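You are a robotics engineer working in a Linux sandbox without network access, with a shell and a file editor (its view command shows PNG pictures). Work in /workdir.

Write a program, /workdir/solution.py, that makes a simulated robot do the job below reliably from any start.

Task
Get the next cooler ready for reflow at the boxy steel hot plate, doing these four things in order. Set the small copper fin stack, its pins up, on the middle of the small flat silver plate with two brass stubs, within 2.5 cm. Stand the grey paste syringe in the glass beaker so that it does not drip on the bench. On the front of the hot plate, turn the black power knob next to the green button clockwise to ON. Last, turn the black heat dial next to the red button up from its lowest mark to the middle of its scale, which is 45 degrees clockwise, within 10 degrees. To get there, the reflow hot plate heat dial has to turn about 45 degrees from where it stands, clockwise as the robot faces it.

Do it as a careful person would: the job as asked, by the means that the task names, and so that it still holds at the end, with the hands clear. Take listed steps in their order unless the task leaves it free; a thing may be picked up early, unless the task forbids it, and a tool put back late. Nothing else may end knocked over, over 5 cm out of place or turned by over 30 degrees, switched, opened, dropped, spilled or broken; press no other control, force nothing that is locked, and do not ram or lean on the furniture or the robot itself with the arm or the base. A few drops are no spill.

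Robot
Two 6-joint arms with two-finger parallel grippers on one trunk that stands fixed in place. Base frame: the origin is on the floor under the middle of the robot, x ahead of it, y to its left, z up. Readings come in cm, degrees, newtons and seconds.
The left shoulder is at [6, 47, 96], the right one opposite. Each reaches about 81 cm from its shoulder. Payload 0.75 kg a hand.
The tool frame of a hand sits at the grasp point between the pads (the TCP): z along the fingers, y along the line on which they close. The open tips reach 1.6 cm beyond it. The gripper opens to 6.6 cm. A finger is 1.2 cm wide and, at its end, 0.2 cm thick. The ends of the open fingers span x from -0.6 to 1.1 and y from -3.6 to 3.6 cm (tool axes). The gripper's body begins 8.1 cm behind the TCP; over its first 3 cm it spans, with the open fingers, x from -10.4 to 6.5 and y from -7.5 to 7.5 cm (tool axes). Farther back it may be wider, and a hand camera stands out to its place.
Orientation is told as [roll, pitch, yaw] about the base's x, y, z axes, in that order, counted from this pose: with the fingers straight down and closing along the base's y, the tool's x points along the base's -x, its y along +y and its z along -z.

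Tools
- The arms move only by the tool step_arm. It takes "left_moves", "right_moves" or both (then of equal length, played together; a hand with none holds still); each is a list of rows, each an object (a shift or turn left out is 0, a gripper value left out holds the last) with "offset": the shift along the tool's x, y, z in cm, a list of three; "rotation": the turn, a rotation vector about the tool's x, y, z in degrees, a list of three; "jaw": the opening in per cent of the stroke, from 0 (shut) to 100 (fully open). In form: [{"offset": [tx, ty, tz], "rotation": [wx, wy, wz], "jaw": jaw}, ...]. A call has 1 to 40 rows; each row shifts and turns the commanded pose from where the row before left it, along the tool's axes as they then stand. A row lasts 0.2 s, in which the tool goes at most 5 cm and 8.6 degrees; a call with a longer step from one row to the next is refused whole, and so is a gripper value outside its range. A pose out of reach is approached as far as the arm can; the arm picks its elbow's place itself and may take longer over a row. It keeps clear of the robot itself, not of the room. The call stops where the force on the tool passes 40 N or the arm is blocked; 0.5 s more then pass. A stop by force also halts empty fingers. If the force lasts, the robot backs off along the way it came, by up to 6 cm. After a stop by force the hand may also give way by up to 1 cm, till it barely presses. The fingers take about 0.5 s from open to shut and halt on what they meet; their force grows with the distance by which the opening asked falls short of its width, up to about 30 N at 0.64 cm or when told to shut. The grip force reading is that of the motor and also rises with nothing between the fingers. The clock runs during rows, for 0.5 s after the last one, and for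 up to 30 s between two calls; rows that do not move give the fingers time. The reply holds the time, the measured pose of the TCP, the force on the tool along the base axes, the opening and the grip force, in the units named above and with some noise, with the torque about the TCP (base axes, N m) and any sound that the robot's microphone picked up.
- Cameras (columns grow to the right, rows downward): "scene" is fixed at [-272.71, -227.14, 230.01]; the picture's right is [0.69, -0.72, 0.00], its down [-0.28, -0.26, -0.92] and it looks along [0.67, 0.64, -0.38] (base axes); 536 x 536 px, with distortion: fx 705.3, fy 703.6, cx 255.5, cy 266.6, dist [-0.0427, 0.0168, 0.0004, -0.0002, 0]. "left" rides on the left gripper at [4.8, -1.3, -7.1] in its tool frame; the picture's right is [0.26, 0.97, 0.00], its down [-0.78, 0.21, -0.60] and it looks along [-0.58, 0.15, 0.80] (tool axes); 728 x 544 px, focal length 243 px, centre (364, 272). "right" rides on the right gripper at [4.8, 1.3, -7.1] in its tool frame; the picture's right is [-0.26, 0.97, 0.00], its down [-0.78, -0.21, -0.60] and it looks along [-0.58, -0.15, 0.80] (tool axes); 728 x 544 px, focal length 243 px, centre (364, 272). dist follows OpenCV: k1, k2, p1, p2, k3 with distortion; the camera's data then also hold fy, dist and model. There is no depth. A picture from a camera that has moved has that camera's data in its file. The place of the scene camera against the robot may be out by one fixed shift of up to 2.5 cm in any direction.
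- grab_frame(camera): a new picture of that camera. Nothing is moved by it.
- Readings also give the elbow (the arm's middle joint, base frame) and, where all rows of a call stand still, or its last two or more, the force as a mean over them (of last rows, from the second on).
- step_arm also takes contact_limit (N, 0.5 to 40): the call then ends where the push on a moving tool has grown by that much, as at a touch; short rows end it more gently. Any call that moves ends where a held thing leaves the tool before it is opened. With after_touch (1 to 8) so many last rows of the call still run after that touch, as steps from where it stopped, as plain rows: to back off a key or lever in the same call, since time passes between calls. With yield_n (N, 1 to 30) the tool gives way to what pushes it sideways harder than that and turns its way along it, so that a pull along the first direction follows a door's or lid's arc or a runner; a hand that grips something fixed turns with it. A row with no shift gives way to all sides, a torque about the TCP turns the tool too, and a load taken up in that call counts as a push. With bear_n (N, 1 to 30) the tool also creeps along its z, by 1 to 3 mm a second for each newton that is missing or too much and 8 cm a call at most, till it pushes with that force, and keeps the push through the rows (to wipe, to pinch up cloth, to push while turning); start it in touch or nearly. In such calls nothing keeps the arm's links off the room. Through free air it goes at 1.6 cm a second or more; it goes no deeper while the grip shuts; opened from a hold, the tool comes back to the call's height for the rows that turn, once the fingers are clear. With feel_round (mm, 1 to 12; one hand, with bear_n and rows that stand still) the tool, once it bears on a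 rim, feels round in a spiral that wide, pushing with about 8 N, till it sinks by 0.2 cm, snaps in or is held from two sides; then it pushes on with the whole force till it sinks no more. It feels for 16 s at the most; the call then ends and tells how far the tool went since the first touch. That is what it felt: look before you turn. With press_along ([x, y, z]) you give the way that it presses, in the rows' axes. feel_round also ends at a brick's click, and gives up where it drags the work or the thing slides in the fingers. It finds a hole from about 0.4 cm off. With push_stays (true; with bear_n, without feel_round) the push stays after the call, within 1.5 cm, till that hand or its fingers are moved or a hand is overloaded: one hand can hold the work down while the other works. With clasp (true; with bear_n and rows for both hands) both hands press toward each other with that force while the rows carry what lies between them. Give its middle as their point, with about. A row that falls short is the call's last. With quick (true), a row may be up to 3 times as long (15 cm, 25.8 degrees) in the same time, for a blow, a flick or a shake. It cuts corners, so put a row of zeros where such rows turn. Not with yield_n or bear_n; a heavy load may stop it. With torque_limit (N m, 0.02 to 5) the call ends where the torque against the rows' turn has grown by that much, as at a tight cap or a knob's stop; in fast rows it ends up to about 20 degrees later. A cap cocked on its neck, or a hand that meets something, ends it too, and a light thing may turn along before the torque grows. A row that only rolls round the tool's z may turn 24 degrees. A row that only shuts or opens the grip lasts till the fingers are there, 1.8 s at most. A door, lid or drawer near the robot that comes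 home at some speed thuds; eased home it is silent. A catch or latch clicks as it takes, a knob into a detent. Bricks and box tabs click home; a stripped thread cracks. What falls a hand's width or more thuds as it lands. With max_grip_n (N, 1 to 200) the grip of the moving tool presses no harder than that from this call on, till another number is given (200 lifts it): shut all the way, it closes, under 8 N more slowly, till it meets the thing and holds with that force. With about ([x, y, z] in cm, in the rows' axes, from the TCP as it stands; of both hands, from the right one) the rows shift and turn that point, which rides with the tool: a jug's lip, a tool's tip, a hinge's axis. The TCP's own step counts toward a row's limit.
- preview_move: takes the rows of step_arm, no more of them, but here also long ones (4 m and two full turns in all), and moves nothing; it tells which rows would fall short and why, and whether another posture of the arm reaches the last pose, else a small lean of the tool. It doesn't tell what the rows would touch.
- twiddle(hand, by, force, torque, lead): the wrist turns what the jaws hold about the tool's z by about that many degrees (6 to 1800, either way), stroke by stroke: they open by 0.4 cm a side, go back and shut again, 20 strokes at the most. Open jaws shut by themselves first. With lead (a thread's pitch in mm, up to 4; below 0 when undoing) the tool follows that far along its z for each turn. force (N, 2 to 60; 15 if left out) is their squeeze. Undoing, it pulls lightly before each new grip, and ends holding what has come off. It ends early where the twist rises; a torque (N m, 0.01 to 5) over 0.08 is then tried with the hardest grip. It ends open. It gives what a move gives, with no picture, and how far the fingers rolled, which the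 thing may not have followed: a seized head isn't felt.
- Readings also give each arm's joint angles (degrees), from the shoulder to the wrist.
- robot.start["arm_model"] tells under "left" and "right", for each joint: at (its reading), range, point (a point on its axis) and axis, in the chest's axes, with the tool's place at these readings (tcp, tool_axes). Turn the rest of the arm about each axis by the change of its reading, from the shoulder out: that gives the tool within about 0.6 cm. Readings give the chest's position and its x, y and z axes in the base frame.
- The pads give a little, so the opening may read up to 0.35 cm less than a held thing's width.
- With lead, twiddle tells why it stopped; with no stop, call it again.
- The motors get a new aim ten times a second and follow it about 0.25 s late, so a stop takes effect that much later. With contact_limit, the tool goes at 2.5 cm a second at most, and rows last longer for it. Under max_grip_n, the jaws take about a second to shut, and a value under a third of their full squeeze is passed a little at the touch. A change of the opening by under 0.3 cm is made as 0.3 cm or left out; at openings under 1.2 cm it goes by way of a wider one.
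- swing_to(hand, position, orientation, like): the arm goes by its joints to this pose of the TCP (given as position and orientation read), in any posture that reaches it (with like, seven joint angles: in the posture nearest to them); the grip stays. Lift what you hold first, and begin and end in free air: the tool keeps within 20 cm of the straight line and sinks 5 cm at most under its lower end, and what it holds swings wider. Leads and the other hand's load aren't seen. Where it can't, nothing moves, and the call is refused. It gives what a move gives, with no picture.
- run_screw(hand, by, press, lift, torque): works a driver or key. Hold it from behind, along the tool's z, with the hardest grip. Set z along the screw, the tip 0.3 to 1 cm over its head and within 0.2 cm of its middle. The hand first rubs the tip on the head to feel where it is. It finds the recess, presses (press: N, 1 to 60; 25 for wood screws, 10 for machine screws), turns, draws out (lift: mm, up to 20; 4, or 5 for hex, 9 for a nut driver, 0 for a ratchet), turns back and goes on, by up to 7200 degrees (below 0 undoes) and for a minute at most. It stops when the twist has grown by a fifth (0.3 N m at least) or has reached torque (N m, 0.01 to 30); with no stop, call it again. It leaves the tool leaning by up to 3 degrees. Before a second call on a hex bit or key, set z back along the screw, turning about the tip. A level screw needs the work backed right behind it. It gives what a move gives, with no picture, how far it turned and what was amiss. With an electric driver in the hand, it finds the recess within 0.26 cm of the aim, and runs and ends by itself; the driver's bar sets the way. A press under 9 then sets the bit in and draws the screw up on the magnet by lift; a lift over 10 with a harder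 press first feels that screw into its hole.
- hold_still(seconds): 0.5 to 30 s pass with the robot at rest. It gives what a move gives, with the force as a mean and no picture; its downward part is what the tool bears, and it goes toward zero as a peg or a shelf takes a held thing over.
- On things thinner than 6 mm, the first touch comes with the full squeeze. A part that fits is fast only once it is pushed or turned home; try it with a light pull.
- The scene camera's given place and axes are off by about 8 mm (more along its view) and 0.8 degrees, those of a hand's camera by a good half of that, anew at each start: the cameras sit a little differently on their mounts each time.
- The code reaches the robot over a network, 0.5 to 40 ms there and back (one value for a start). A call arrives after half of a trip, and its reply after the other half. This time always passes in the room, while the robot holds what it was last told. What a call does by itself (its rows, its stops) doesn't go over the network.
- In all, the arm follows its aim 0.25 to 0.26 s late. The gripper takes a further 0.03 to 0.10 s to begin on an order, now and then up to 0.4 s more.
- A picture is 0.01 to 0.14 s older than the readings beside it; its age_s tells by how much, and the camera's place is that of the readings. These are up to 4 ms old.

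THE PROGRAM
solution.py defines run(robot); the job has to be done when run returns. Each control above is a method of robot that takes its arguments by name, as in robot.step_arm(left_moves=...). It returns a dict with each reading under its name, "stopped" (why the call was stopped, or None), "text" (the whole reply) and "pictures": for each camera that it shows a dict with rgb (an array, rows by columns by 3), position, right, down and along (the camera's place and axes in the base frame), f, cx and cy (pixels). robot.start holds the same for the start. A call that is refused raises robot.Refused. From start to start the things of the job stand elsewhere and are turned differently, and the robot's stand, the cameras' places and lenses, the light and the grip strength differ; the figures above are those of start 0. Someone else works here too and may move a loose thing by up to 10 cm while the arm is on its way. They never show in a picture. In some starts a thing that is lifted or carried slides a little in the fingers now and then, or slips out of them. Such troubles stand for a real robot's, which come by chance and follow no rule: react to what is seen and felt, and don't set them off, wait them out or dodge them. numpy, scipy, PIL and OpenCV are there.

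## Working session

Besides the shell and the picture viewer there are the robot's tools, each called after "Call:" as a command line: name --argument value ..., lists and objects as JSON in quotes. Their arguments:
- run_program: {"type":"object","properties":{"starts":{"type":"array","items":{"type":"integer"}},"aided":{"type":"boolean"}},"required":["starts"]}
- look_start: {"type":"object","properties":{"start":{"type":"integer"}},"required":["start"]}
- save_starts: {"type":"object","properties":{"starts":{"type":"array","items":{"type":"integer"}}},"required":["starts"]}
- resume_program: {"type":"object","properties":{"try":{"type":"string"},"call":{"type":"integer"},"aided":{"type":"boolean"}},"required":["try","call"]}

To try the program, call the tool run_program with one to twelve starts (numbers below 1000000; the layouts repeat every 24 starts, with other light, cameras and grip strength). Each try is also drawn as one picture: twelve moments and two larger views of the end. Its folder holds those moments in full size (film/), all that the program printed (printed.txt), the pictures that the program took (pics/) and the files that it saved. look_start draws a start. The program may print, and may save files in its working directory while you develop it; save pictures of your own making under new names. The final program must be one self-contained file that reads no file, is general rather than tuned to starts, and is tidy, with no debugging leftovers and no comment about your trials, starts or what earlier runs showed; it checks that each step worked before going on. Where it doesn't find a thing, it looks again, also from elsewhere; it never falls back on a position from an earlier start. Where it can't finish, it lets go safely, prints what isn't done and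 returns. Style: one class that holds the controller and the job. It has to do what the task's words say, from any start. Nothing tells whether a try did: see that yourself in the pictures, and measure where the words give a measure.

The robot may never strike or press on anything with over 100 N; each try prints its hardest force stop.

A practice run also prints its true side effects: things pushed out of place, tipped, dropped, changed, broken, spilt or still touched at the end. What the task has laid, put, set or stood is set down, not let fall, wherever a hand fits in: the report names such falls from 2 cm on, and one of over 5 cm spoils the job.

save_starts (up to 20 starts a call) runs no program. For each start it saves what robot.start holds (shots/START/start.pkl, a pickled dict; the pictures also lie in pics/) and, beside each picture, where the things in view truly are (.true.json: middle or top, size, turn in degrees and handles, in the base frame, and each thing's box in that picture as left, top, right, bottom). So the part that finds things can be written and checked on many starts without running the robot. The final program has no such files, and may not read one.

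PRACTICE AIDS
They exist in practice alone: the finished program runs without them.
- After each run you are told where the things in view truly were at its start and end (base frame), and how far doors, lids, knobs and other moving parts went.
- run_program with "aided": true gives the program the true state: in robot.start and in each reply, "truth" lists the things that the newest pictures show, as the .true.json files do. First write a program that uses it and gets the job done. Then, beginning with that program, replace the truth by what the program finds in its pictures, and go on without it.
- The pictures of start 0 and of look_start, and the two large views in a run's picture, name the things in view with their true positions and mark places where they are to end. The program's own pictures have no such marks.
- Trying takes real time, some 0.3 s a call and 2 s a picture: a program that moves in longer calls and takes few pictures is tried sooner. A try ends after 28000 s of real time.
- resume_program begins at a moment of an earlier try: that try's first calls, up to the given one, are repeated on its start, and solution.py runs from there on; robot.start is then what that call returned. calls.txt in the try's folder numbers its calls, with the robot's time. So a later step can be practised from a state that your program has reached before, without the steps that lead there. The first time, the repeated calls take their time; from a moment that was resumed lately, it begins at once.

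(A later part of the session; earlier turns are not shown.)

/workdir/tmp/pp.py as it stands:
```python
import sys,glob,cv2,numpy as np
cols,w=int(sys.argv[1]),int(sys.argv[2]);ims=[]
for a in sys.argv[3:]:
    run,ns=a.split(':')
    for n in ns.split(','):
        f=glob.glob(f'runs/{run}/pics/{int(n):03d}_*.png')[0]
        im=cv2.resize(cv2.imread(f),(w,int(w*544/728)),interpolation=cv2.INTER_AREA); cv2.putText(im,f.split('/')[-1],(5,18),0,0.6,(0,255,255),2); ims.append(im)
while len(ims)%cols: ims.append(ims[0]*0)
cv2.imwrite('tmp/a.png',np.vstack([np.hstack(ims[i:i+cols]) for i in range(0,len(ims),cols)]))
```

View /workdir/runs/034_start125/film.png

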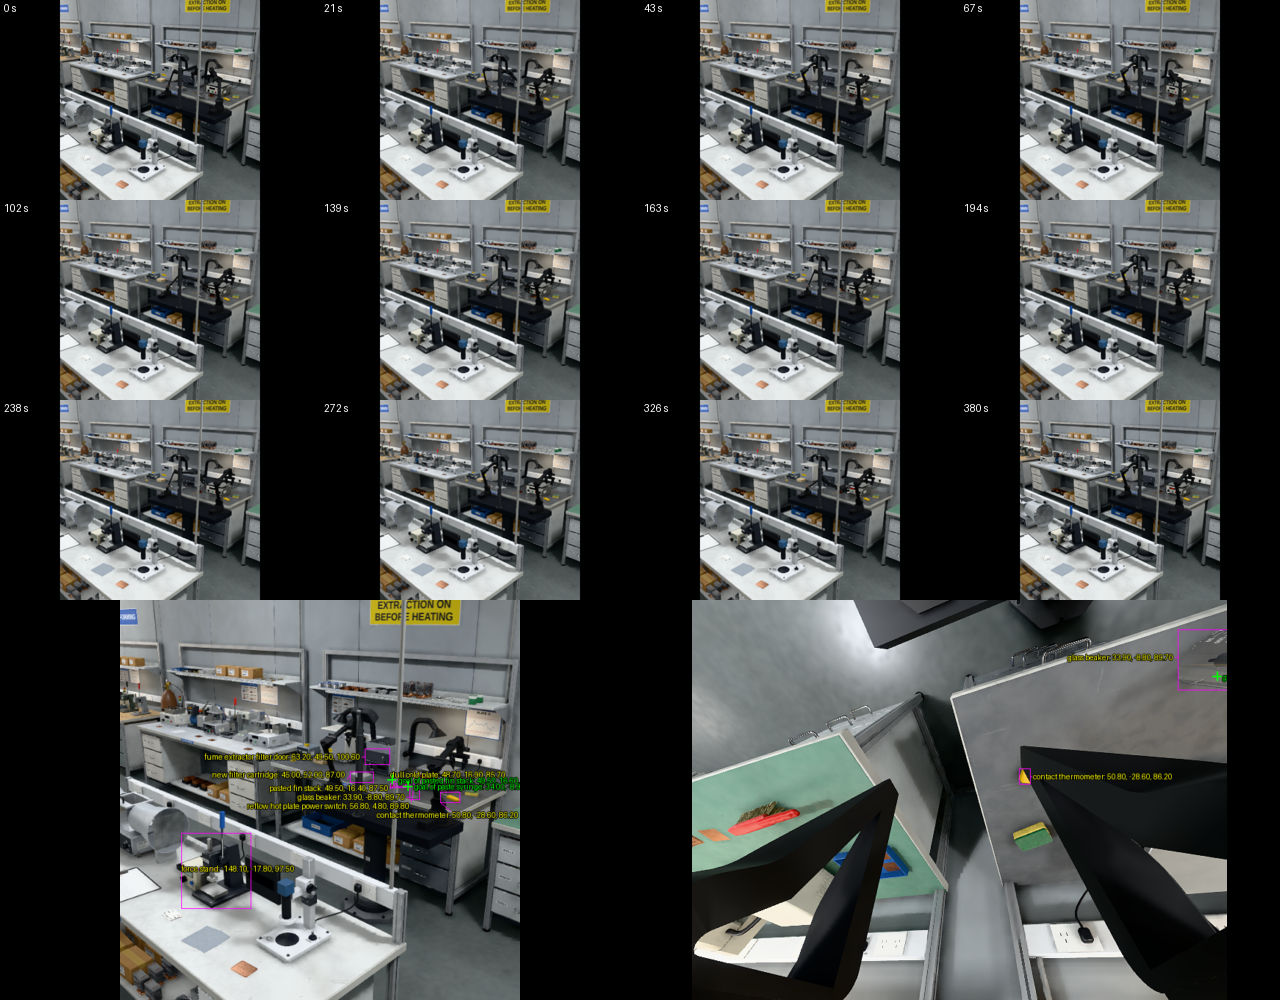

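```bash
cd /workdir; python3 tmp/pp.py 2 560 034_start125:161,164,195,216
```

```text
(no output)
```

View /workdir/tmp/a.png

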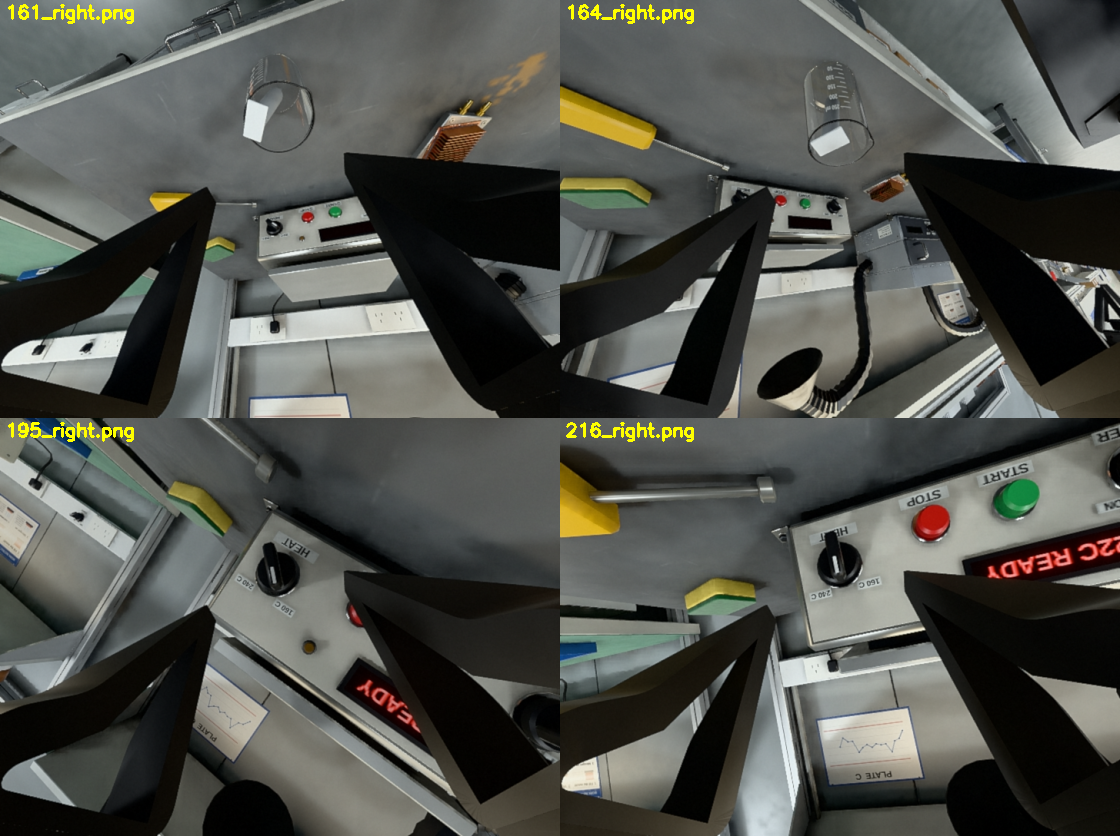

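Call:
run_program --starts '[128,129,130,131,132,133,134,135]'

```text
start 128: the program ran to its end; ended at 287 s after 183 calls; force stops 0; side effects: none; picture: runs/035_start128/film.png
truly, at the start (base frame, cm): pasted fin stack middle [54.9, 33.4, 86.1], turned 0.0 degrees; dull cold plate middle [55.1, 44.6, 85.7], turned 166.0 degrees; paste syringe middle [44.9, 36.5, 85.9], turned 79.0 degrees; glass beaker middle [39.3, 19.5, 89.7], turned 175.0 degrees; reflow hot plate power switch middle [61.8, 39.8, 89.8], turned to 0.0 degrees (shut 0.0, open 90.0); reflow hot plate heat dial middle [61.8, 19.2, 91.0], turned to 0.0 degrees (shut 0.0, open 90.0); reflow hot plate start button middle [62.3, 32.2, 89.8], slid to -0.0 (shut 0.0, open 0.4); reflow hot plate stop button middle [62.3, 26.6, 89.8], slid to -0.0 (shut 0.0, open 0.4); hand brush middle [47.0, -72.0, 88.9], turned -85.0 degrees
truly, at the end (base frame, cm): pasted fin stack middle [56.0, 44.2, 87.5], turned -59.0 degrees; dull cold plate middle [55.1, 44.6, 85.7], turned 166.0 degrees; paste syringe middle [39.6, 18.6, 90.7], turned 71.0 degrees; glass beaker middle [39.3, 19.4, 89.7], turned 175.0 degrees; reflow hot plate power switch middle [61.8, 39.8, 89.8], turned to 90.0 degrees (shut 0.0, open 90.0); reflow hot plate heat dial middle [61.8, 19.2, 91.0], turned to 45.0 degrees (shut 0.0, open 90.0); hand brush middle [47.0, -72.0, 88.9], turned -85.0 degrees
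truly, parts that move: reflow hot plate power switch turns from 0 (shut) to 90 (open) degrees: 0 at the start, 0 to 90 on the way, 90 at the end; reflow hot plate heat dial turns from 0 (shut) to 90 (open) degrees: 0 at the start, 0 to 45 on the way, 45 at the end; reflow hot plate start button slides from 0 (shut) to 4 (open) mm: -0 at the start, -0 to -0 on the way, -0 at the end; reflow hot plate stop button slides from 0 (shut) to 4 (open) mm: -0 at the start, -0 to -0 on the way, -0 at the end; soldering bench solder drawer slides from 0 (shut) to 384 (open) mm: 0 at the start, 0 to 0 on the way, 0 at the end; fume extractor filter door turns from 0 (shut) to 110 (open) degrees: 0 at the start, 0 to 0 on the way, 0 at the end

start 129: the program ran to its end; ended at 332 s after 181 calls; force stops 1, the hardest at 40 N; side effects: none; picture: runs/035_start129/film.png
truly, at the start (base frame, cm): pasted fin stack middle [54.3, 9.9, 86.1], turned -179.0 degrees; dull cold plate middle [40.1, 20.4, 85.7], turned 157.0 degrees; paste syringe middle [37.3, 12.2, 85.9], turned 5.0 degrees; glass beaker middle [43.4, -9.5, 89.7], turned -94.0 degrees; force stand middle [-148.1, -7.8, 97.5], turned -90.0 degrees; reflow hot plate power switch middle [56.8, 14.8, 89.8], turned to 0.0 degrees (shut 0.0, open 90.0); reflow hot plate heat dial middle [56.8, -5.8, 91.0], turned to 0.0 degrees (shut 0.0, open 90.0); contact thermometer middle [42.5, -26.5, 86.2], turned 70.0 degrees; reflow hot plate start button middle [57.3, 7.2, 89.8], slid to -0.0 (shut 0.0, open 0.4); reflow hot plate stop button middle [57.3, 1.6, 89.8], slid to -0.0 (shut 0.0, open 0.4)
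truly, at the end (base frame, cm): pasted fin stack middle [41.2, 19.7, 87.5], turned 171.0 degrees; dull cold plate middle [40.1, 20.3, 85.7], turned 157.0 degrees; paste syringe middle [43.7, -10.3, 90.7], turned 94.0 degrees; glass beaker middle [43.4, -9.6, 89.7], turned -93.0 degrees; force stand middle [-148.1, -7.8, 97.5], turned -90.0 degrees; reflow hot plate power switch middle [56.8, 14.8, 89.8], turned to 90.0 degrees (shut 0.0, open 90.0); reflow hot plate heat dial middle [56.8, -5.8, 91.0], turned to 42.1 degrees (shut 0.0, open 90.0); contact thermometer middle [42.5, -26.5, 86.2], turned 70.0 degrees; new filter cartridge middle [45.0, 62.0, 87.0], turned -87.0 degrees; fume extractor filter door middle [63.2, 59.5, 100.6], turned to 0.0 degrees (shut 0.0, open 110.0)
truly, parts that move: reflow hot plate power switch turns from 0 (shut) to 90 (open) degrees: 0 at the start, 0 to 90 on the way, 90 at the end; reflow hot plate heat dial turns from 0 (shut) to 90 (open) degrees: 0 at the start, 0 to 44.5 on the way, 42.1 at the end; reflow hot plate start button slides from 0 (shut) to 4 (open) mm: -0 at the start, -0 to -0 on the way, -0 at the end; reflow hot plate stop button slides from 0 (shut) to 4 (open) mm: -0 at the start, -0 to -0 on the way, -0 at the end; fume extractor filter door turns from 0 (shut) to 110 (open) degrees: 0 at the start, 0 to 0 on the way, 0 at the end; soldering bench solder drawer slides from 0 (shut) to 384 (open) mm: 0 at the start, 0 to 0 on the way, 0 at the end
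At 313 s a move was stopped in row 1 (left hand): the force on the tool passed its limit at 40 N (the readings are from after the stop); the commanded pose is now the measured one.

start 130: the program ran to its end; ended at 396 s after 229 calls; force stops 0; side effects: none; picture: runs/035_start130/film.png
truly, at the start (base frame, cm): pasted fin stack middle [51.8, -1.5, 86.1], turned -54.0 degrees; dull cold plate middle [56.7, 13.1, 85.7], turned 129.0 degrees; paste syringe middle [40.7, 1.0, 85.9], turned 121.0 degrees; glass beaker middle [38.5, -21.7, 89.7], turned -83.0 degrees; force stand middle [-143.1, -22.8, 97.5], turned -90.0 degrees; reflow hot plate power switch middle [61.8, -0.2, 89.8], turned to 0.0 degrees (shut 0.0, open 90.0); reflow hot plate heat dial middle [61.8, -20.8, 91.0], turned to 0.0 degrees (shut 0.0, open 90.0); contact thermometer middle [52.0, -33.6, 86.2], turned 70.0 degrees; reflow hot plate stop button middle [62.3, -13.4, 89.8], slid to -0.0 (shut 0.0, open 0.4); reflow hot plate start button middle [62.3, -7.8, 89.8], slid to -0.0 (shut 0.0, open 0.4)
truly, at the end (base frame, cm): pasted fin stack middle [57.5, 12.1, 87.5], turned -51.0 degrees; dull cold plate middle [56.7, 13.1, 85.7], turned 129.0 degrees; paste syringe middle [39.0, -22.4, 90.7], turned 135.0 degrees; glass beaker middle [38.5, -21.8, 89.7], turned -83.0 degrees; force stand middle [-143.1, -22.8, 97.5], turned -90.0 degrees; reflow hot plate power switch middle [61.8, -0.2, 89.8], turned to 90.0 degrees (shut 0.0, open 90.0); reflow hot plate heat dial middle [61.8, -20.8, 91.0], turned to 44.8 degrees (shut 0.0, open 90.0); new filter cartridge middle [50.0, 47.0, 87.0], turned -87.0 degrees; contact thermometer middle [52.0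, -33.6, 86.2], turned 70.0 degrees; fume extractor filter door middle [68.2, 44.5, 100.6], turned to 0.0 degrees (shut 0.0, open 110.0)
truly, parts that move: reflow hot plate power switch turns from 0 (shut) to 90 (open) degrees: 0 at the start, 0 to 90 on the way, 90 at the end; reflow hot plate heat dial turns from 0 (shut) to 90 (open) degrees: 0 at the start, 0 to 44.8 on the way, 44.8 at the end; reflow hot plate stop button slides from 0 (shut) to 4 (open) mm: -0 at the start, -0 to -0 on the way, -0 at the end; reflow hot plate start button slides from 0 (shut) to 4 (open) mm: -0 at the start, -0 to -0 on the way, -0 at the end; fume extractor filter door turns from 0 (shut) to 110 (open) degrees: 0 at the start, 0 to 0 on the way, 0 at the end; soldering bench solder drawer slides from 0 (shut) to 384 (open) mm: 0 at the start, 0 to 0 on the way, 0 at the end; fume extractor power switch turns from 0 (shut) to 90 (open) degrees: 0 at the start, 0 to 0 on the way, 0 at the end
The fin stack has slipped from the left hand.

start 131: the program ran to its end; ended at 341 s after 190 calls; force stops 0; side effects: none; picture: runs/035_start131/film.png
truly, at the start (base frame, cm): pasted fin stack middle [50.1, 1.4, 86.1], turned -114.0 degrees; dull cold plate middle [38.5, 11.9, 85.7], turned 171.0 degrees; paste syringe middle [35.6, -4.7, 85.9], turned -47.0 degrees; glass beaker middle [34.3, -20.9, 89.7], turned 27.0 degrees; force stand middle [-148.1, -17.8, 97.5], turned -90.0 degrees; reflow hot plate power switch middle [56.8, 4.8, 89.8], turned to 0.0 degrees (shut 0.0, open 90.0); reflow hot plate heat dial middle [56.8, -15.8, 91.0], turned to 0.0 degrees (shut 0.0, open 90.0); contact thermometer middle [49.4, -28.6, 86.2], turned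 70.0 degrees; reflow hot plate stop button middle [57.3, -8.4, 89.8], slid to -0.0 (shut 0.0, open 0.4); reflow hot plate start button middle [57.3, -2.8, 89.8], slid to -0.0 (shut 0.0, open 0.4)
truly, at the end (base frame, cm): pasted fin stack middle [39.5, 11.9, 87.5], turned -128.0 degrees; dull cold plate middle [38.5, 11.9, 85.7], turned 171.0 degrees; paste syringe middle [35.0, -21.9, 90.8], turned 115.0 degrees; glass beaker middle [34.4, -20.9, 89.7], turned 27.0 degrees; force stand middle [-148.1, -17.8, 97.5], turned -90.0 degrees; reflow hot plate power switch middle [56.8, 4.8, 89.8], turned to 90.0 degrees (shut 0.0, open 90.0); reflow hot plate heat dial middle [56.8, -15.8, 91.0], turned to 44.6 degrees (shut 0.0, open 90.0); new filter cartridge middle [45.0, 52.0, 87.0], turned -87.0 degrees; contact thermometer middle [49.4, -28.6, 86.2], turned 70.0 degrees; fume extractor filter door middle [63.2, 49.5, 100.6], turned to 0.0 degrees (shut 0.0, open 110.0)
truly, parts that move: reflow hot plate power switch turns from 0 (shut) to 90 (open) degrees: 0 at the start, 0 to 90 on the way, 90 at the end; reflow hot plate heat dial turns from 0 (shut) to 90 (open) degrees: 0 at the start, 0 to 44.6 on the way, 44.6 at the end; reflow hot plate stop button slides from 0 (shut) to 4 (open) mm: -0 at the start, -0 to -0 on the way, -0 at the end; reflow hot plate start button slides from 0 (shut) to 4 (open) mm: -0 at the start, -0 to -0 on the way, -0 at the end; fume extractor filter door turns from 0 (shut) to 110 (open) degrees: 0 at the start, 0 to 0 on the way, 0 at the end; fume extractor power switch turns from 0 (shut) to 90 (open) degrees: 0 at the start, 0 to 0 on the way, 0 at the end; soldering bench solder drawer slides from 0 (shut) to 384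 (open) mm: 0 at the start, 0 to 0 on the way, 0 at the end

start 132: the program ran to its end; ended at 388 s after 232 calls; force stops 0; side effects: none; picture: runs/035_start132/film.png
truly, at the start (base frame, cm): pasted fin stack middle [49.8, -21.8, 86.1], turned -80.0 degrees; dull cold plate middle [51.4, 4.6, 85.7], turned -27.0 degrees; paste syringe middle [34.8, -10.9, 85.9], turned 63.0 degrees; glass beaker middle [31.6, -35.5, 89.7], turned -174.0 degrees; reflow hot plate power switch middle [56.8, 4.8, 89.8], turned to 0.0 degrees (shut 0.0, open 90.0); reflow hot plate heat dial middle [56.8, -15.8, 91.0], turned to 0.0 degrees (shut 0.0, open 90.0); contact thermometer middle [42.5, -38.2, 86.2], turned 70.0 degrees; reflow hot plate start button middle [57.3, -2.8, 89.8], slid to -0.0 (shut 0.0, open 0.4); reflow hot plate stop button middle [57.3, -8.4, 89.8], slid to -0.0 (shut 0.0, open 0.4)
truly, at the end (base frame, cm): pasted fin stack middle [50.0, 4.5, 87.5], turned -160.0 degrees; dull cold plate middle [51.4, 4.6, 85.7], turned -26.0 degrees; paste syringe middle [31.0, -34.7, 90.7], turned -74.0 degrees; glass beaker middle [31.6, -35.5, 89.7], turned -174.0 degrees; reflow hot plate power switch middle [56.8, 4.8, 89.8], turned to 90.0 degrees (shut 0.0, open 90.0); reflow hot plate heat dial middle [56.8, -15.8, 91.0], turned to 44.8 degrees (shut 0.0, open 90.0); contact thermometer middle [42.5, -38.2, 86.2], turned 70.0 degrees; new filter cartridge middle [45.0, 52.0, 87.0], turned -87.0 degrees; fume extractor filter door middle [63.2, 49.5, 100.6], turned to 0.0 degrees (shut 0.0, open 110.0); fume extractor power switch middle [62.8, 56.0, 91.0], turned to 0.0 degrees (shut 0.0, open 90.0)
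truly, parts that move: reflow hot plate power switch turns from 0 (shut) to 90 (open) degrees: 0 at the start, 0 to 90 on the way, 90 at the end; reflow hot plate heat dial turns from 0 (shut) to 90 (open) degrees: 0 at the start, 0 to 45 on the way, 44.8 at the end; reflow hot plate start button slides from 0 (shut) to 4 (open) mm: -0 at the start, -0 to -0 on the way, -0 at the end; reflow hot plate stop button slides from 0 (shut) to 4 (open) mm: -0 at the start, -0 to -0 on the way, -0 at the end; fume extractor filter door turns from 0 (shut) to 110 (open) degrees: 0 at the start, 0 to 0 on the way, 0 at the end; fume extractor power switch turns from 0 (shut) to 90 (open) degrees: 0 at the start, 0 to 0 on the way, 0 at the end; soldering bench solder drawer slides from 0 (shut) to 384 (open) mm: 0 at the start, 0 to 0 on the way, 0 at the end; soldering bench fins drawer slides from 0 (shut) to 384 (open) mm: 0 at the start, 0 to 0 on the way, 0 at the end

start 133: the program ran to its end; ended at 343 s after 179 calls; force stops 0; side effects: none; picture: runs/035_start133/film.png
truly, at the start (base frame, cm): pasted fin stack middle [50.3, 0.3, 86.1], turned 153.0 degrees; dull cold plate middle [41.0, 17.5, 85.7], turned -104.0 degrees; paste syringe middle [39.0, 3.3, 85.9], turned -85.0 degrees; glass beaker middle [42.3, -14.5, 89.7], turned -104.0 degrees; reflow hot plate power switch middle [56.8, 4.8, 89.8], turned to 0.0 degrees (shut 0.0, open 90.0); reflow hot plate heat dial middle [56.8, -15.8, 91.0], turned to 0.0 degrees (shut 0.0, open 90.0); reflow hot plate stop button middle [57.3, -8.4, 89.8], slid to -0.0 (shut 0.0, open 0.4); reflow hot plate start button middle [57.3, -2.8, 89.8], slid to -0.0 (shut 0.0, open 0.4);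 contact thermometer middle [42.5, -31.8, 86.2], turned 70.0 degrees
truly, at the end (base frame, cm): pasted fin stack middle [41.4, 18.2, 87.5], turned 75.0 degrees; dull cold plate middle [41.0, 17.5, 85.7], turned -104.0 degrees; paste syringe middle [41.8, -14.4, 90.7], turned -98.0 degrees; glass beaker middle [42.2, -14.4, 89.7], turned -105.0 degrees; reflow hot plate power switch middle [56.8, 4.8, 89.8], turned to 90.0 degrees (shut 0.0, open 90.0); reflow hot plate heat dial middle [56.8, -15.8, 91.0], turned to 45.5 degrees (shut 0.0, open 90.0); contact thermometer middle [42.5, -31.8, 86.2], turned 70.0 degrees; new filter cartridge middle [45.0, 52.0, 87.0], turned -87.0 degrees; fume extractor filter door middle [63.2, 49.5, 100.6], turned to 0.0 degrees (shut 0.0, open 110.0); fume extractor power switch middle [62.8, 56.0, 91.0], turned to 0.0 degrees (shut 0.0, open 90.0)
truly, parts that move: reflow hot plate power switch turns from 0 (shut) to 90 (open) degrees: 0 at the start, 0 to 90 on the way, 90 at the end; reflow hot plate heat dial turns from 0 (shut) to 90 (open) degrees: 0 at the start, 0 to 45.5 on the way, 45.5 at the end; reflow hot plate stop button slides from 0 (shut) to 4 (open) mm: -0 at the start, -0 to -0 on the way, -0 at the end; reflow hot plate start button slides from 0 (shut) to 4 (open) mm: -0 at the start, -0 to -0 on the way, -0 at the end; fume extractor filter door turns from 0 (shut) to 110 (open) degrees: 0 at the start, 0 to 0 on the way, 0 at the end; fume extractor power switch turns from 0 (shut) to 90 (open) degrees: 0 at the start, 0 to 0 on the way, 0 at the end; soldering bench solder drawer slides from 0 (shut) to 384 (open) mm: 0 at the start, 0 to 0 on the way, 0 at the end; fume extractor fan turns from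 0 (shut) to 360 (open) degrees: 0 at the start, 0 to 0 on the way, 0 at the end

start 134: the program ran to its end; ended at 402 s after 216 calls; force stops 0; side effects: none; picture: runs/035_start134/film.png
truly, at the start (base frame, cm): pasted fin stack middle [51.8, -12.9, 86.1], turned -69.0 degrees; dull cold plate middle [40.1, 13.7, 85.7], turned -130.0 degrees; paste syringe middle [36.5, -1.1, 85.9], turned -57.0 degrees; glass beaker middle [35.3, -15.7, 89.7], turned -156.0 degrees; reflow hot plate power switch middle [56.8, 4.8, 89.8], turned to 0.0 degrees (shut 0.0, open 90.0); reflow hot plate heat dial middle [56.8, -15.8, 91.0], turned to 0.0 degrees (shut 0.0, open 90.0); reflow hot plate start button middle [57.3, -2.8, 89.8], slid to -0.0 (shut 0.0, open 0.4); contact thermometer middle [42.5, -33.5, 86.2], turned 70.0 degrees; reflow hot plate stop button middle [57.3, -8.4, 89.8], slid to -0.0 (shut 0.0, open 0.4)
truly, at the end (base frame, cm): pasted fin stack middle [40.7, 14.0, 87.5], turned -129.0 degrees; dull cold plate middle [40.1, 13.7, 85.7], turned -131.0 degrees; paste syringe middle [34.7, -15.1, 90.7], turned -58.0 degrees; glass beaker middle [35.3, -15.7, 89.7], turned -156.0 degrees; reflow hot plate power switch middle [56.8, 4.8, 89.8], turned to 90.0 degrees (shut 0.0, open 90.0); reflow hot plate heat dial middle [56.8, -15.8, 91.0], turned to 45.0 degrees (shut 0.0, open 90.0); contact thermometer middle [42.5, -33.5, 86.2], turned 70.0 degrees; new filter cartridge middle [45.0, 52.0, 87.0], turned -87.0 degrees; fume extractor filter door middle [63.2, 49.5, 100.6], turned to 0.0 degrees (shut 0.0, open 110.0)
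truly, parts that move: reflow hot plate power switch turns from 0 (shut) to 90 (open) degrees: 0 at the start, 0 to 90 on the way, 90 at the end; reflow hot plate heat dial turns from 0 (shut) to 90 (open) degrees: 0 at the start, 0 to 45 on the way, 45 at the end; reflow hot plate start button slides from 0 (shut) to 4 (open) mm: -0 at the start, -0 to -0 on the way, -0 at the end; reflow hot plate stop button slides from 0 (shut) to 4 (open) mm: -0 at the start, -0 to -0 on the way, -0 at the end; fume extractor filter door turns from 0 (shut) to 110 (open) degrees: 0 at the start, 0 to 0 on the way, 0 at the end; fume extractor power switch turns from 0 (shut) to 90 (open) degrees: 0 at the start, 0 to 0 on the way, 0 at the end; soldering bench solder drawer slides from 0 (shut) to 384 (open) mm: 0 at the start, 0 to 0 on the way, 0 at the end

start 135: the program ran to its end; ended at 419 s after 246 calls; force stops 0; side effects: none; picture: runs/035_start135/film.png
truly, at the start (base frame, cm): pasted fin stack middle [60.9, -6.4, 86.1], turned 145.0 degrees; dull cold plate middle [52.9, 5.9, 85.7], turned 17.0 degrees; paste syringe middle [63.8, -20.2, 85.9], turned -106.0 degrees; glass beaker middle [44.7, -23.5, 89.7], turned -68.0 degrees; force stand middle [-138.1, -27.8, 97.5], turned -90.0 degrees; reflow hot plate power switch middle [66.8, -5.2, 89.8], turned to 0.0 degrees (shut 0.0, open 90.0); reflow hot plate heat dial middle [66.8, -25.8, 91.0], turned to 0.0 degrees (shut 0.0, open 90.0); reflow hot plate stop button middle [67.3, -18.4, 89.8], slid to -0.0 (shut 0.0, open 0.4)
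truly, at the end (base frame, cm): pasted fin stack middle [52.1, 5.5, 87.5], turned -164.0 degrees; dull cold plate middle [52.9, 5.9, 85.7], turned 17.0 degrees; paste syringe middle [44.1, -23.1, 90.7], turned -61.0 degrees; glass beaker middle [44.8, -23.6, 89.7], turned -68.0 degrees; force stand middle [-138.1, -27.8, 97.5], turned -90.0 degrees; reflow hot plate power switch middle [66.8, -5.2, 89.8], turned to 90.0 degrees (shut 0.0, open 90.0); reflow hot plate heat dial middle [66.8, -25.8, 91.0], turned to 44.8 degrees (shut 0.0, open 90.0); new filter cartridge middle [55.0, 42.0, 87.0], turned -87.0 degrees; contact thermometer middle [62.0, -38.6, 86.2], turned 70.0 degrees
truly, parts that move: reflow hot plate power switch turns from 0 (shut) to 90 (open) degrees: 0 at the start, 0 to 90 on the way, 90 at the end; reflow hot plate heat dial turns from 0 (shut) to 90 (open) degrees: 0 at the start, 0 to 44.8 on the way, 44.8 at the end; reflow hot plate stop button slides from 0 (shut) to 4 (open) mm: -0 at the start, -0 to -0 on the way, -0 at the end; reflow hot plate start button slides from 0 (shut) to 4 (open) mm: -0 at the start, -0 to -0 on the way, -0 at the end; fume extractor filter door turns from 0 (shut) to 110 (open) degrees: 0 at the start, 0 to 0 on the way, 0 at the end; fume extractor power switch turns from 0 (shut) to 90 (open) degrees: 0 at the start, 0 to 0 on the way, 0 at the end; soldering bench solder drawer slides from 0 (shut) to 384 (open) mm: 0 at the start, 0 to 0 on the way, 0 at the end
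```

Call:
run_program --starts '[136,137,138,139,140,141,142,143]'

```text
start 136: the program ran to its end; ended at 375 s after 204 calls; force stops 0; side effects: none; picture: runs/036_start136/film.png
truly, at the start (base frame, cm): pasted fin stack middle [48.9, -1.7, 86.1], turned 134.0 degrees; dull cold plate middle [42.8, 12.0, 85.7], turned -147.0 degrees; paste syringe middle [33.3, -6.0, 85.9], turned -174.0 degrees; glass beaker middle [33.6, -19.5, 89.7], turned 112.0 degrees; force stand middle [-148.1, -17.8, 97.5], turned -90.0 degrees; reflow hot plate power switch middle [56.8, 4.8, 89.8], turned to 0.0 degrees (shut 0.0, open 90.0); reflow hot plate heat dial middle [56.8, -15.8, 91.0], turned to 0.0 degrees (shut 0.0, open 90.0); reflow hot plate stop button middle [57.3, -8.4, 89.8], slid to -0.0 (shut 0.0, open 0.4); reflow hot plate start button middle [57.3, -2.8, 89.8], slid to -0.0 (shut 0.0, open 0.4); contact thermometer middle [46.8, -28.6, 86.2], turned 70.0 degrees
truly, at the end (base frame, cm): pasted fin stack middle [43.6, 12.4, 87.5], turned -147.0 degrees; dull cold plate middle [42.8, 12.0, 85.7], turned -147.0 degrees; paste syringe middle [33.7, -19.7, 90.7], turned 116.0 degrees; glass beaker middle [33.6, -19.5, 89.7], turned 112.0 degrees; force stand middle [-148.1, -17.8, 97.5], turned -90.0 degrees; reflow hot plate power switch middle [56.8, 4.8, 89.8], turned to 90.0 degrees (shut 0.0, open 90.0); reflow hot plate heat dial middle [56.8, -15.8, 91.0], turned to 46.6 degrees (shut 0.0, open 90.0); new filter cartridge middle [45.0, 52.0, 87.0], turned -87.0 degrees; contact thermometer middle [46.8, -28.6, 86.2], turned 70.0 degrees; fume extractor filter door middle [63.2, 49.5, 100.6], turned to 0.0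 degrees (shut 0.0, open 110.0)
truly, parts that move: reflow hot plate power switch turns from 0 (shut) to 90 (open) degrees: 0 at the start, 0 to 90 on the way, 90 at the end; reflow hot plate heat dial turns from 0 (shut) to 90 (open) degrees: 0 at the start, 0 to 46.6 on the way, 46.6 at the end; reflow hot plate stop button slides from 0 (shut) to 4 (open) mm: -0 at the start, -0 to -0 on the way, -0 at the end; reflow hot plate start button slides from 0 (shut) to 4 (open) mm: -0 at the start, -0 to -0 on the way, -0 at the end; fume extractor filter door turns from 0 (shut) to 110 (open) degrees: 0 at the start, 0 to 0 on the way, 0 at the end; fume extractor power switch turns from 0 (shut) to 90 (open) degrees: 0 at the start, 0 to 0 on the way, 0 at the end; soldering bench solder drawer slides from 0 (shut) to 384 (open) mm: 0 at the start, 0 to 0 on the way, 0 at the end; soldering bench fins drawer slides from 0 (shut) to 384 (open) mm: 0 at the start, 0 to 0 on the way, 0 at the end

start 137: the program ran to its end; ended at 529 s after 298 calls; force stops 0; side effects: none; picture: runs/036_start137/film.png
truly, at the start (base frame, cm): pasted fin stack middle [54.5, -17.6, 86.1], turned 162.0 degrees; dull cold plate middle [46.9, 8.5, 85.7], turned 173.0 degrees; paste syringe middle [36.4, -18.6, 85.9], turned 49.0 degrees; glass beaker middle [40.0, -30.8, 89.7], turned 90.0 degrees; force stand middle [-143.1, -22.8, 97.5], turned -90.0 degrees; reflow hot plate power switch middle [61.8, -0.2, 89.8], turned to 0.0 degrees (shut 0.0, open 90.0); reflow hot plate heat dial middle [61.8, -20.8, 91.0], turned to 0.0 degrees (shut 0.0, open 90.0); new filter cartridge middle [50.0, 47.0, 87.0], turned -87.0 degrees; reflow hot plate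 stop button middle [62.3, -13.4, 89.8], slid to -0.0 (shut 0.0, open 0.4); fume extractor filter door middle [68.2, 44.5, 100.6], turned to 0.0 degrees (shut 0.0, open 110.0); reflow hot plate start button middle [62.3, -7.8, 89.8], slid to -0.0 (shut 0.0, open 0.4); contact thermometer middle [47.5, -43.2, 86.2], turned 70.0 degrees
truly, at the end (base frame, cm): pasted fin stack middle [47.9, 8.4, 87.5], turned 172.0 degrees; dull cold plate middle [46.9, 8.5, 85.7], turned 173.0 degrees; glass beaker middle [41.5, -32.7, 89.7], turned 88.0 degrees; force stand middle [-143.1, -22.8, 97.5], turned -90.0 degrees; reflow hot plate power switch middle [61.8, -0.2, 89.8], turned to 90.0 degrees (shut 0.0, open 90.0); reflow hot plate heat dial middle [61.8, -20.8, 91.0], turned to 45.4 degrees (shut 0.0, open 90.0); contact thermometer middle [47.5, -43.2, 86.2], turned 70.0 degrees; new filter cartridge middle [50.0, 47.0, 87.0], turned -87.0 degrees; fume extractor filter door middle [68.2, 44.5, 100.6], turned to 0.0 degrees (shut 0.0, open 110.0)
truly, parts that move: reflow hot plate power switch turns from 0 (shut) to 90 (open) degrees: 0 at the start, 0 to 90 on the way, 90 at the end; reflow hot plate heat dial turns from 0 (shut) to 90 (open) degrees: 0 at the start, 0 to 45.4 on the way, 45.4 at the end; reflow hot plate stop button slides from 0 (shut) to 4 (open) mm: -0 at the start, -0 to -0 on the way, -0 at the end; fume extractor filter door turns from 0 (shut) to 110 (open) degrees: 0 at the start, 0 to 0 on the way, 0 at the end; reflow hot plate start button slides from 0 (shut) to 4 (open) mm: -0 at the start, -0 to -0 on the way, -0 at the end; soldering bench solder drawer slides from 0 (shut) to 384 (open) mm: 0 at the start, 0 to 0 on the way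, 0 at the end; soldering bench fins drawer slides from 0 (shut) to 384 (open) mm: 0 at the start, 0 to 0 on the way, 0 at the end
The fin stack has slipped from the right hand.
The fin stack has slipped from the right hand.
The fin stack has slipped from the right hand.

start 138: the program ran to its end; ended at 359 s after 194 calls; force stops 0; side effects: none; picture: runs/036_start138/film.png
truly, at the start (base frame, cm): pasted fin stack middle [54.2, 1.7, 86.1], turned -69.0 degrees; dull cold plate middle [39.2, 8.9, 85.7], turned 19.0 degrees; paste syringe middle [43.7, -5.6, 85.9], turned 139.0 degrees; glass beaker middle [34.0, -25.6, 89.7], turned 103.0 degrees; reflow hot plate power switch middle [56.8, 4.8, 89.8], turned to 0.0 degrees (shut 0.0, open 90.0); reflow hot plate heat dial middle [56.8, -15.8, 91.0], turned to 0.0 degrees (shut 0.0, open 90.0); contact thermometer middle [50.1, -28.6, 86.2], turned 70.0 degrees; reflow hot plate start button middle [57.3, -2.8, 89.8], slid to -0.0 (shut 0.0, open 0.4); reflow hot plate stop button middle [57.3, -8.4, 89.8], slid to -0.0 (shut 0.0, open 0.4)
truly, at the end (base frame, cm): pasted fin stack middle [38.4, 8.5, 87.5], turned 18.0 degrees; dull cold plate middle [39.2, 8.9, 85.7], turned 19.0 degrees; paste syringe middle [34.7, -26.0, 90.7], turned 146.0 degrees; glass beaker middle [34.1, -25.6, 89.7], turned 103.0 degrees; reflow hot plate power switch middle [56.8, 4.8, 89.8], turned to 89.9 degrees (shut 0.0, open 90.0); reflow hot plate heat dial middle [56.8, -15.8, 91.0], turned to 45.5 degrees (shut 0.0, open 90.0); new filter cartridge middle [45.0, 52.0, 87.0], turned -87.0 degrees; fume extractor filter door middle [63.2, 49.5, 100.6], turned to 0.0 degrees (shut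 0.0, open 110.0); contact thermometer middle [50.1, -28.6, 86.2], turned 70.0 degrees; fume extractor power switch middle [62.8, 56.0, 91.0], turned to 0.0 degrees (shut 0.0, open 90.0)
truly, parts that move: reflow hot plate power switch turns from 0 (shut) to 90 (open) degrees: 0 at the start, 0 to 90 on the way, 89.9 at the end; reflow hot plate heat dial turns from 0 (shut) to 90 (open) degrees: 0 at the start, 0 to 45.5 on the way, 45.5 at the end; reflow hot plate start button slides from 0 (shut) to 4 (open) mm: -0 at the start, -0 to -0 on the way, -0 at the end; reflow hot plate stop button slides from 0 (shut) to 4 (open) mm: -0 at the start, -0 to -0 on the way, -0 at the end; fume extractor filter door turns from 0 (shut) to 110 (open) degrees: 0 at the start, 0 to 0 on the way, 0 at the end; fume extractor power switch turns from 0 (shut) to 90 (open) degrees: 0 at the start, 0 to 0 on the way, 0 at the end; soldering bench solder drawer slides from 0 (shut) to 384 (open) mm: 0 at the start, 0 to 0 on the way, 0 at the end

start 139: the program ran to its end; ended at 485 s after 259 calls; force stops 0; side effects: none; picture: runs/036_start139/film.png
truly, at the start (base frame, cm): pasted fin stack middle [57.3, -6.3, 86.1], turned 71.0 degrees; dull cold plate middle [46.6, 11.1, 85.7], turned -77.0 degrees; paste syringe middle [45.5, -7.7, 85.9], turned -147.0 degrees; glass beaker middle [42.0, -21.8, 89.7], turned 156.0 degrees; reflow hot plate power switch middle [61.8, 4.8, 89.8], turned to 0.0 degrees (shut 0.0, open 90.0); reflow hot plate heat dial middle [61.8, -15.8, 91.0], turned to 0.0 degrees (shut 0.0, open 90.0); contact thermometer middle [55.9, -28.6, 86.2], turned 70.0 degrees; reflow hot plate stop button middle [62.3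, -8.4, 89.8], slid to -0.0 (shut 0.0, open 0.4); reflow hot plate start button middle [62.3, -2.8, 89.8], slid to -0.0 (shut 0.0, open 0.4)
truly, at the end (base frame, cm): pasted fin stack middle [46.6, 12.0, 87.5], turned -76.0 degrees; dull cold plate middle [46.6, 11.1, 85.7], turned -77.0 degrees; paste syringe middle [41.9, -22.9, 90.8], turned 121.0 degrees; glass beaker middle [42.0, -21.8, 89.7], turned 155.0 degrees; reflow hot plate power switch middle [61.8, 4.8, 89.8], turned to 90.0 degrees (shut 0.0, open 90.0); reflow hot plate heat dial middle [61.8, -15.8, 91.0], turned to 45.3 degrees (shut 0.0, open 90.0); new filter cartridge middle [50.0, 52.0, 87.0], turned -87.0 degrees; contact thermometer middle [55.9, -28.6, 86.2], turned 70.0 degrees; fume extractor filter door middle [68.2, 49.5, 100.6], turned to 0.0 degrees (shut 0.0, open 110.0)
truly, parts that move: reflow hot plate power switch turns from 0 (shut) to 90 (open) degrees: 0 at the start, 0 to 90 on the way, 90 at the end; reflow hot plate heat dial turns from 0 (shut) to 90 (open) degrees: 0 at the start, 0 to 45.3 on the way, 45.3 at the end; reflow hot plate stop button slides from 0 (shut) to 4 (open) mm: -0 at the start, -0 to -0 on the way, -0 at the end; reflow hot plate start button slides from 0 (shut) to 4 (open) mm: -0 at the start, -0 to -0 on the way, -0 at the end; fume extractor filter door turns from 0 (shut) to 110 (open) degrees: 0 at the start, 0 to 0 on the way, 0 at the end; soldering bench solder drawer slides from 0 (shut) to 384 (open) mm: 0 at the start, 0 to 0 on the way, 0 at the end; soldering bench fins drawer slides from 0 (shut) to 384 (open) mm: 0 at the start, 0 to 0 on the way, 0 at the end; fume extractor power switch turns from 0 (shut) to 90 (open)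 degrees: 0 at the start, 0 to 0 on the way, 0 at the end

start 140: the program ran to its end; ended at 357 s after 197 calls; force stops 0; side effects: none; picture: runs/036_start140/film.png
truly, at the start (base frame, cm): pasted fin stack middle [55.8, -3.5, 86.1], turned 108.0 degrees; dull cold plate middle [53.4, 12.0, 85.7], turned 129.0 degrees; paste syringe middle [41.4, 4.5, 85.9], turned -47.0 degrees; glass beaker middle [42.0, -13.7, 89.7], turned 81.0 degrees; reflow hot plate power switch middle [61.8, 9.8, 89.8], turned to 0.0 degrees (shut 0.0, open 90.0); reflow hot plate heat dial middle [61.8, -10.8, 91.0], turned to 0.0 degrees (shut 0.0, open 90.0); contact thermometer middle [47.5, -33.7, 86.2], turned 70.0 degrees; reflow hot plate stop button middle [62.3, -3.4, 89.8], slid to -0.0 (shut 0.0, open 0.4); reflow hot plate start button middle [62.3, 2.2, 89.8], slid to -0.0 (shut 0.0, open 0.4)
truly, at the end (base frame, cm): pasted fin stack middle [54.1, 11.1, 87.5], turned 115.0 degrees; dull cold plate middle [53.4, 12.0, 85.7], turned 129.0 degrees; paste syringe middle [42.1, -14.1, 90.7], turned 92.0 degrees; glass beaker middle [42.0, -13.5, 89.7], turned 81.0 degrees; reflow hot plate power switch middle [61.8, 9.8, 89.8], turned to 89.2 degrees (shut 0.0, open 90.0); reflow hot plate heat dial middle [61.8, -10.8, 91.0], turned to 45.0 degrees (shut 0.0, open 90.0); contact thermometer middle [47.5, -33.7, 86.2], turned 70.0 degrees; new filter cartridge middle [50.0, 57.0, 87.0], turned -87.0 degrees; fume extractor filter door middle [68.2, 54.5, 100.6], turned to 0.0 degrees (shut 0.0, open 110.0)
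truly, parts that move: reflow hot plate power switch turns from 0 (shut) to 90 (open) degrees: 0 at the start, 0 to 90 on the way, 89.2 at the end; reflow hot plate heat dial turns from 0 (shut) to 90 (open) degrees: 0 at the start, 0 to 45 on the way, 45 at the end; reflow hot plate stop button slides from 0 (shut) to 4 (open) mm: -0 at the start, -0 to -0 on the way, -0 at the end; reflow hot plate start button slides from 0 (shut) to 4 (open) mm: -0 at the start, -0 to -0 on the way, -0 at the end; fume extractor filter door turns from 0 (shut) to 110 (open) degrees: 0 at the start, 0 to 0 on the way, 0 at the end; soldering bench solder drawer slides from 0 (shut) to 384 (open) mm: 0 at the start, 0 to 0 on the way, 0 at the end

start 141: the program ran to its end; ended at 561 s after 280 calls; force stops 0; side effects: none; picture: runs/036_start141/film.png
truly, at the start (base frame, cm): pasted fin stack middle [57.2, -7.8, 86.1], turned 151.0 degrees; dull cold plate middle [46.2, 10.1, 85.7], turned 151.0 degrees; paste syringe middle [38.5, -16.6, 85.9], turned 144.0 degrees; glass beaker middle [52.2, -22.1, 89.7], turned -168.0 degrees; reflow hot plate power switch middle [61.8, -0.2, 89.8], turned to 0.0 degrees (shut 0.0, open 90.0); reflow hot plate heat dial middle [61.8, -20.8, 91.0], turned to 0.0 degrees (shut 0.0, open 90.0); reflow hot plate stop button middle [62.3, -13.4, 89.8], slid to -0.0 (shut 0.0, open 0.4); reflow hot plate start button middle [62.3, -7.8, 89.8], slid to -0.0 (shut 0.0, open 0.4); contact thermometer middle [47.5, -40.1, 86.2], turned 70.0 degrees
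truly, at the end (base frame, cm): pasted fin stack middle [47.3, 9.5, 87.5], turned 166.0 degrees; dull cold plate middle [46.2, 10.1, 85.7], turned 151.0 degrees; paste syringe middle [52.8, -22.6, 90.7], turned 139.0 degrees; glass beaker middle [52.2, -22.1, 89.7], turned -168.0 degrees; reflow hot plate power switch middle [61.8, -0.2, 89.8], turned to 90.0 degrees (shut 0.0, open 90.0); reflow hot plate heat dial middle [61.8, -20.8, 91.0], turned to 45.3 degrees (shut 0.0, open 90.0); contact thermometer middle [47.5, -40.1, 86.2], turned 70.0 degrees; new filter cartridge middle [50.0, 47.0, 87.0], turned -87.0 degrees; fume extractor filter door middle [68.2, 44.5, 100.6], turned to 0.0 degrees (shut 0.0, open 110.0)
truly, parts that move: reflow hot plate power switch turns from 0 (shut) to 90 (open) degrees: 0 at the start, 0 to 90 on the way, 90 at the end; reflow hot plate heat dial turns from 0 (shut) to 90 (open) degrees: 0 at the start, 0 to 45.3 on the way, 45.3 at the end; reflow hot plate stop button slides from 0 (shut) to 4 (open) mm: -0 at the start, -0 to -0 on the way, -0 at the end; reflow hot plate start button slides from 0 (shut) to 4 (open) mm: -0 at the start, -0 to -0 on the way, -0 at the end; fume extractor filter door turns from 0 (shut) to 110 (open) degrees: 0 at the start, 0 to 0 on the way, 0 at the end; soldering bench solder drawer slides from 0 (shut) to 384 (open) mm: 0 at the start, 0 to 0 on the way, 0 at the end; fume extractor power switch turns from 0 (shut) to 90 (open) degrees: 0 at the start, 0 to 0 on the way, 0 at the end; soldering bench fins drawer slides from 0 (shut) to 384 (open) mm: 0 at the start, 0 to 0 on the way, 0 at the end

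start 142: the program ran to its end; ended at 344 s after 186 calls; force stops 0; side effects: none; picture: runs/036_start142/film.png
truly, at the start (base frame, cm): pasted fin stack middle [55.8, 14.8, 86.1], turned 174.0 degrees; dull cold plate middle [47.5, 28.7, 85.7], turned 74.0 degrees; paste syringe middle [38.6, 11.2, 85.9], turned 84.0 degrees; glass beaker middle [37.4, -11.9, 89.7], turned -171.0 degrees; force stand middle [-143.1, -2.8, 97.5], turned -90.0 degrees; reflow hot plate power switch middle [61.8, 19.8, 89.8], turned to 0.0 degrees (shut 0.0, open 90.0); reflow hot plate heat dial middle [61.8, -0.8, 91.0], turned to 0.0 degrees (shut 0.0, open 90.0); reflow hot plate start button middle [62.3, 12.2, 89.8], slid to -0.0 (shut 0.0, open 0.4); reflow hot plate stop button middle [62.3, 6.6, 89.8], slid to -0.0 (shut 0.0, open 0.4)
truly, at the end (base frame, cm): pasted fin stack middle [46.8, 28.0, 87.5], turned 74.0 degrees; dull cold plate middle [47.6, 28.7, 85.7], turned 74.0 degrees; paste syringe middle [37.1, -12.5, 90.7], turned 89.0 degrees; glass beaker middle [37.3, -11.5, 89.7], turned -172.0 degrees; force stand middle [-143.1, -2.8, 97.5], turned -90.0 degrees; reflow hot plate power switch middle [61.8, 19.8, 89.8], turned to 89.9 degrees (shut 0.0, open 90.0); reflow hot plate heat dial middle [61.8, -0.8, 91.0], turned to 46.4 degrees (shut 0.0, open 90.0); new filter cartridge middle [50.0, 67.0, 87.0], turned -87.0 degrees
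truly, parts that move: reflow hot plate power switch turns from 0 (shut) to 90 (open) degrees: 0 at the start, 0 to 89.9 on the way, 89.9 at the end; reflow hot plate heat dial turns from 0 (shut) to 90 (open) degrees: 0 at the start, 0 to 46.4 on the way, 46.4 at the end; reflow hot plate start button slides from 0 (shut) to 4 (open) mm: -0 at the start, -0 to -0 on the way, -0 at the end; reflow hot plate stop button slides from 0 (shut) to 4 (open) mm: -0 at the start, -0 to -0 on the way, -0 at the end; fume extractor filter door turns from 0 (shut) to 110 (open) degrees: 0 at the start, 0 to 0 on the way, 0 at the end; soldering bench solder drawer slides from 0 (shut) to 384 (open) mm: 0 at the start, 0 to 0 on the way, 0 at the end

start 143: the program ran to its end; ended at 442 s after 237 calls; force stops 0; side effects: none; picture: runs/036_start143/film.png
truly, at the start (base frame, cm): pasted fin stack middle [50.1, -5.8, 86.1], turned 43.0 degrees; dull cold plate middle [55.1, 17.3, 85.7], turned -27.0 degrees; paste syringe middle [36.8, -2.9, 85.9], turned 36.0 degrees; glass beaker middle [40.0, -17.6, 89.7], turned 90.0 degrees; reflow hot plate power switch middle [61.8, 9.8, 89.8], turned to 0.0 degrees (shut 0.0, open 90.0); reflow hot plate heat dial middle [61.8, -10.8, 91.0], turned to 0.0 degrees (shut 0.0, open 90.0); contact thermometer middle [47.5, -30.0, 86.2], turned 70.0 degrees; reflow hot plate stop button middle [62.3, -3.4, 89.8], slid to -0.0 (shut 0.0, open 0.4); reflow hot plate start button middle [62.3, 2.2, 89.8], slid to -0.0 (shut 0.0, open 0.4)
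truly, at the end (base frame, cm): pasted fin stack middle [54.3, 17.7, 87.5], turned -11.0 degrees; dull cold plate middle [55.1, 17.3, 85.7], turned -27.0 degrees; paste syringe middle [40.3, -17.1, 90.7], turned 119.0 degrees; glass beaker middle [40.0, -17.4, 89.7], turned 91.0 degrees; reflow hot plate power switch middle [61.8, 9.8, 89.8], turned to 90.0 degrees (shut 0.0, open 90.0); reflow hot plate heat dial middle [61.8, -10.8, 91.0], turned to 45.4 degrees (shut 0.0, open 90.0); contact thermometer middle [47.5, -30.0, 86.2], turned 70.0 degrees; new filter cartridge middle [50.0, 57.0, 87.0], turned -87.0 degrees; fume extractor filter door middle [68.2, 54.5, 100.6], turned to 0.0 degrees (shut 0.0, open 110.0)
truly, parts that move: reflow hot plate power switch turns from 0 (shut) to 90 (open) degrees: 0 at the start, 0 to 90 on the way, 90 at the end; reflow hot plate heat dial turns from 0 (shut) to 90 (open) degrees: 0 at the start, 0 to 45.4 on the way, 45.4 at the end; reflow hot plate stop button slides from 0 (shut) to 4 (open) mm: -0 at the start, -0 to -0 on the way, -0 at the end; reflow hot plate start button slides from 0 (shut) to 4 (open) mm: -0 at the start, -0 to -0 on the way, -0 at the end; fume extractor filter door turns from 0 (shut) to 110 (open) degrees: 0 at the start, 0 to 0 on the way, 0 at the end; soldering bench solder drawer slides from 0 (shut) to 384 (open) mm: 0 at the start, 0 to 0 on the way, 0 at the end
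```

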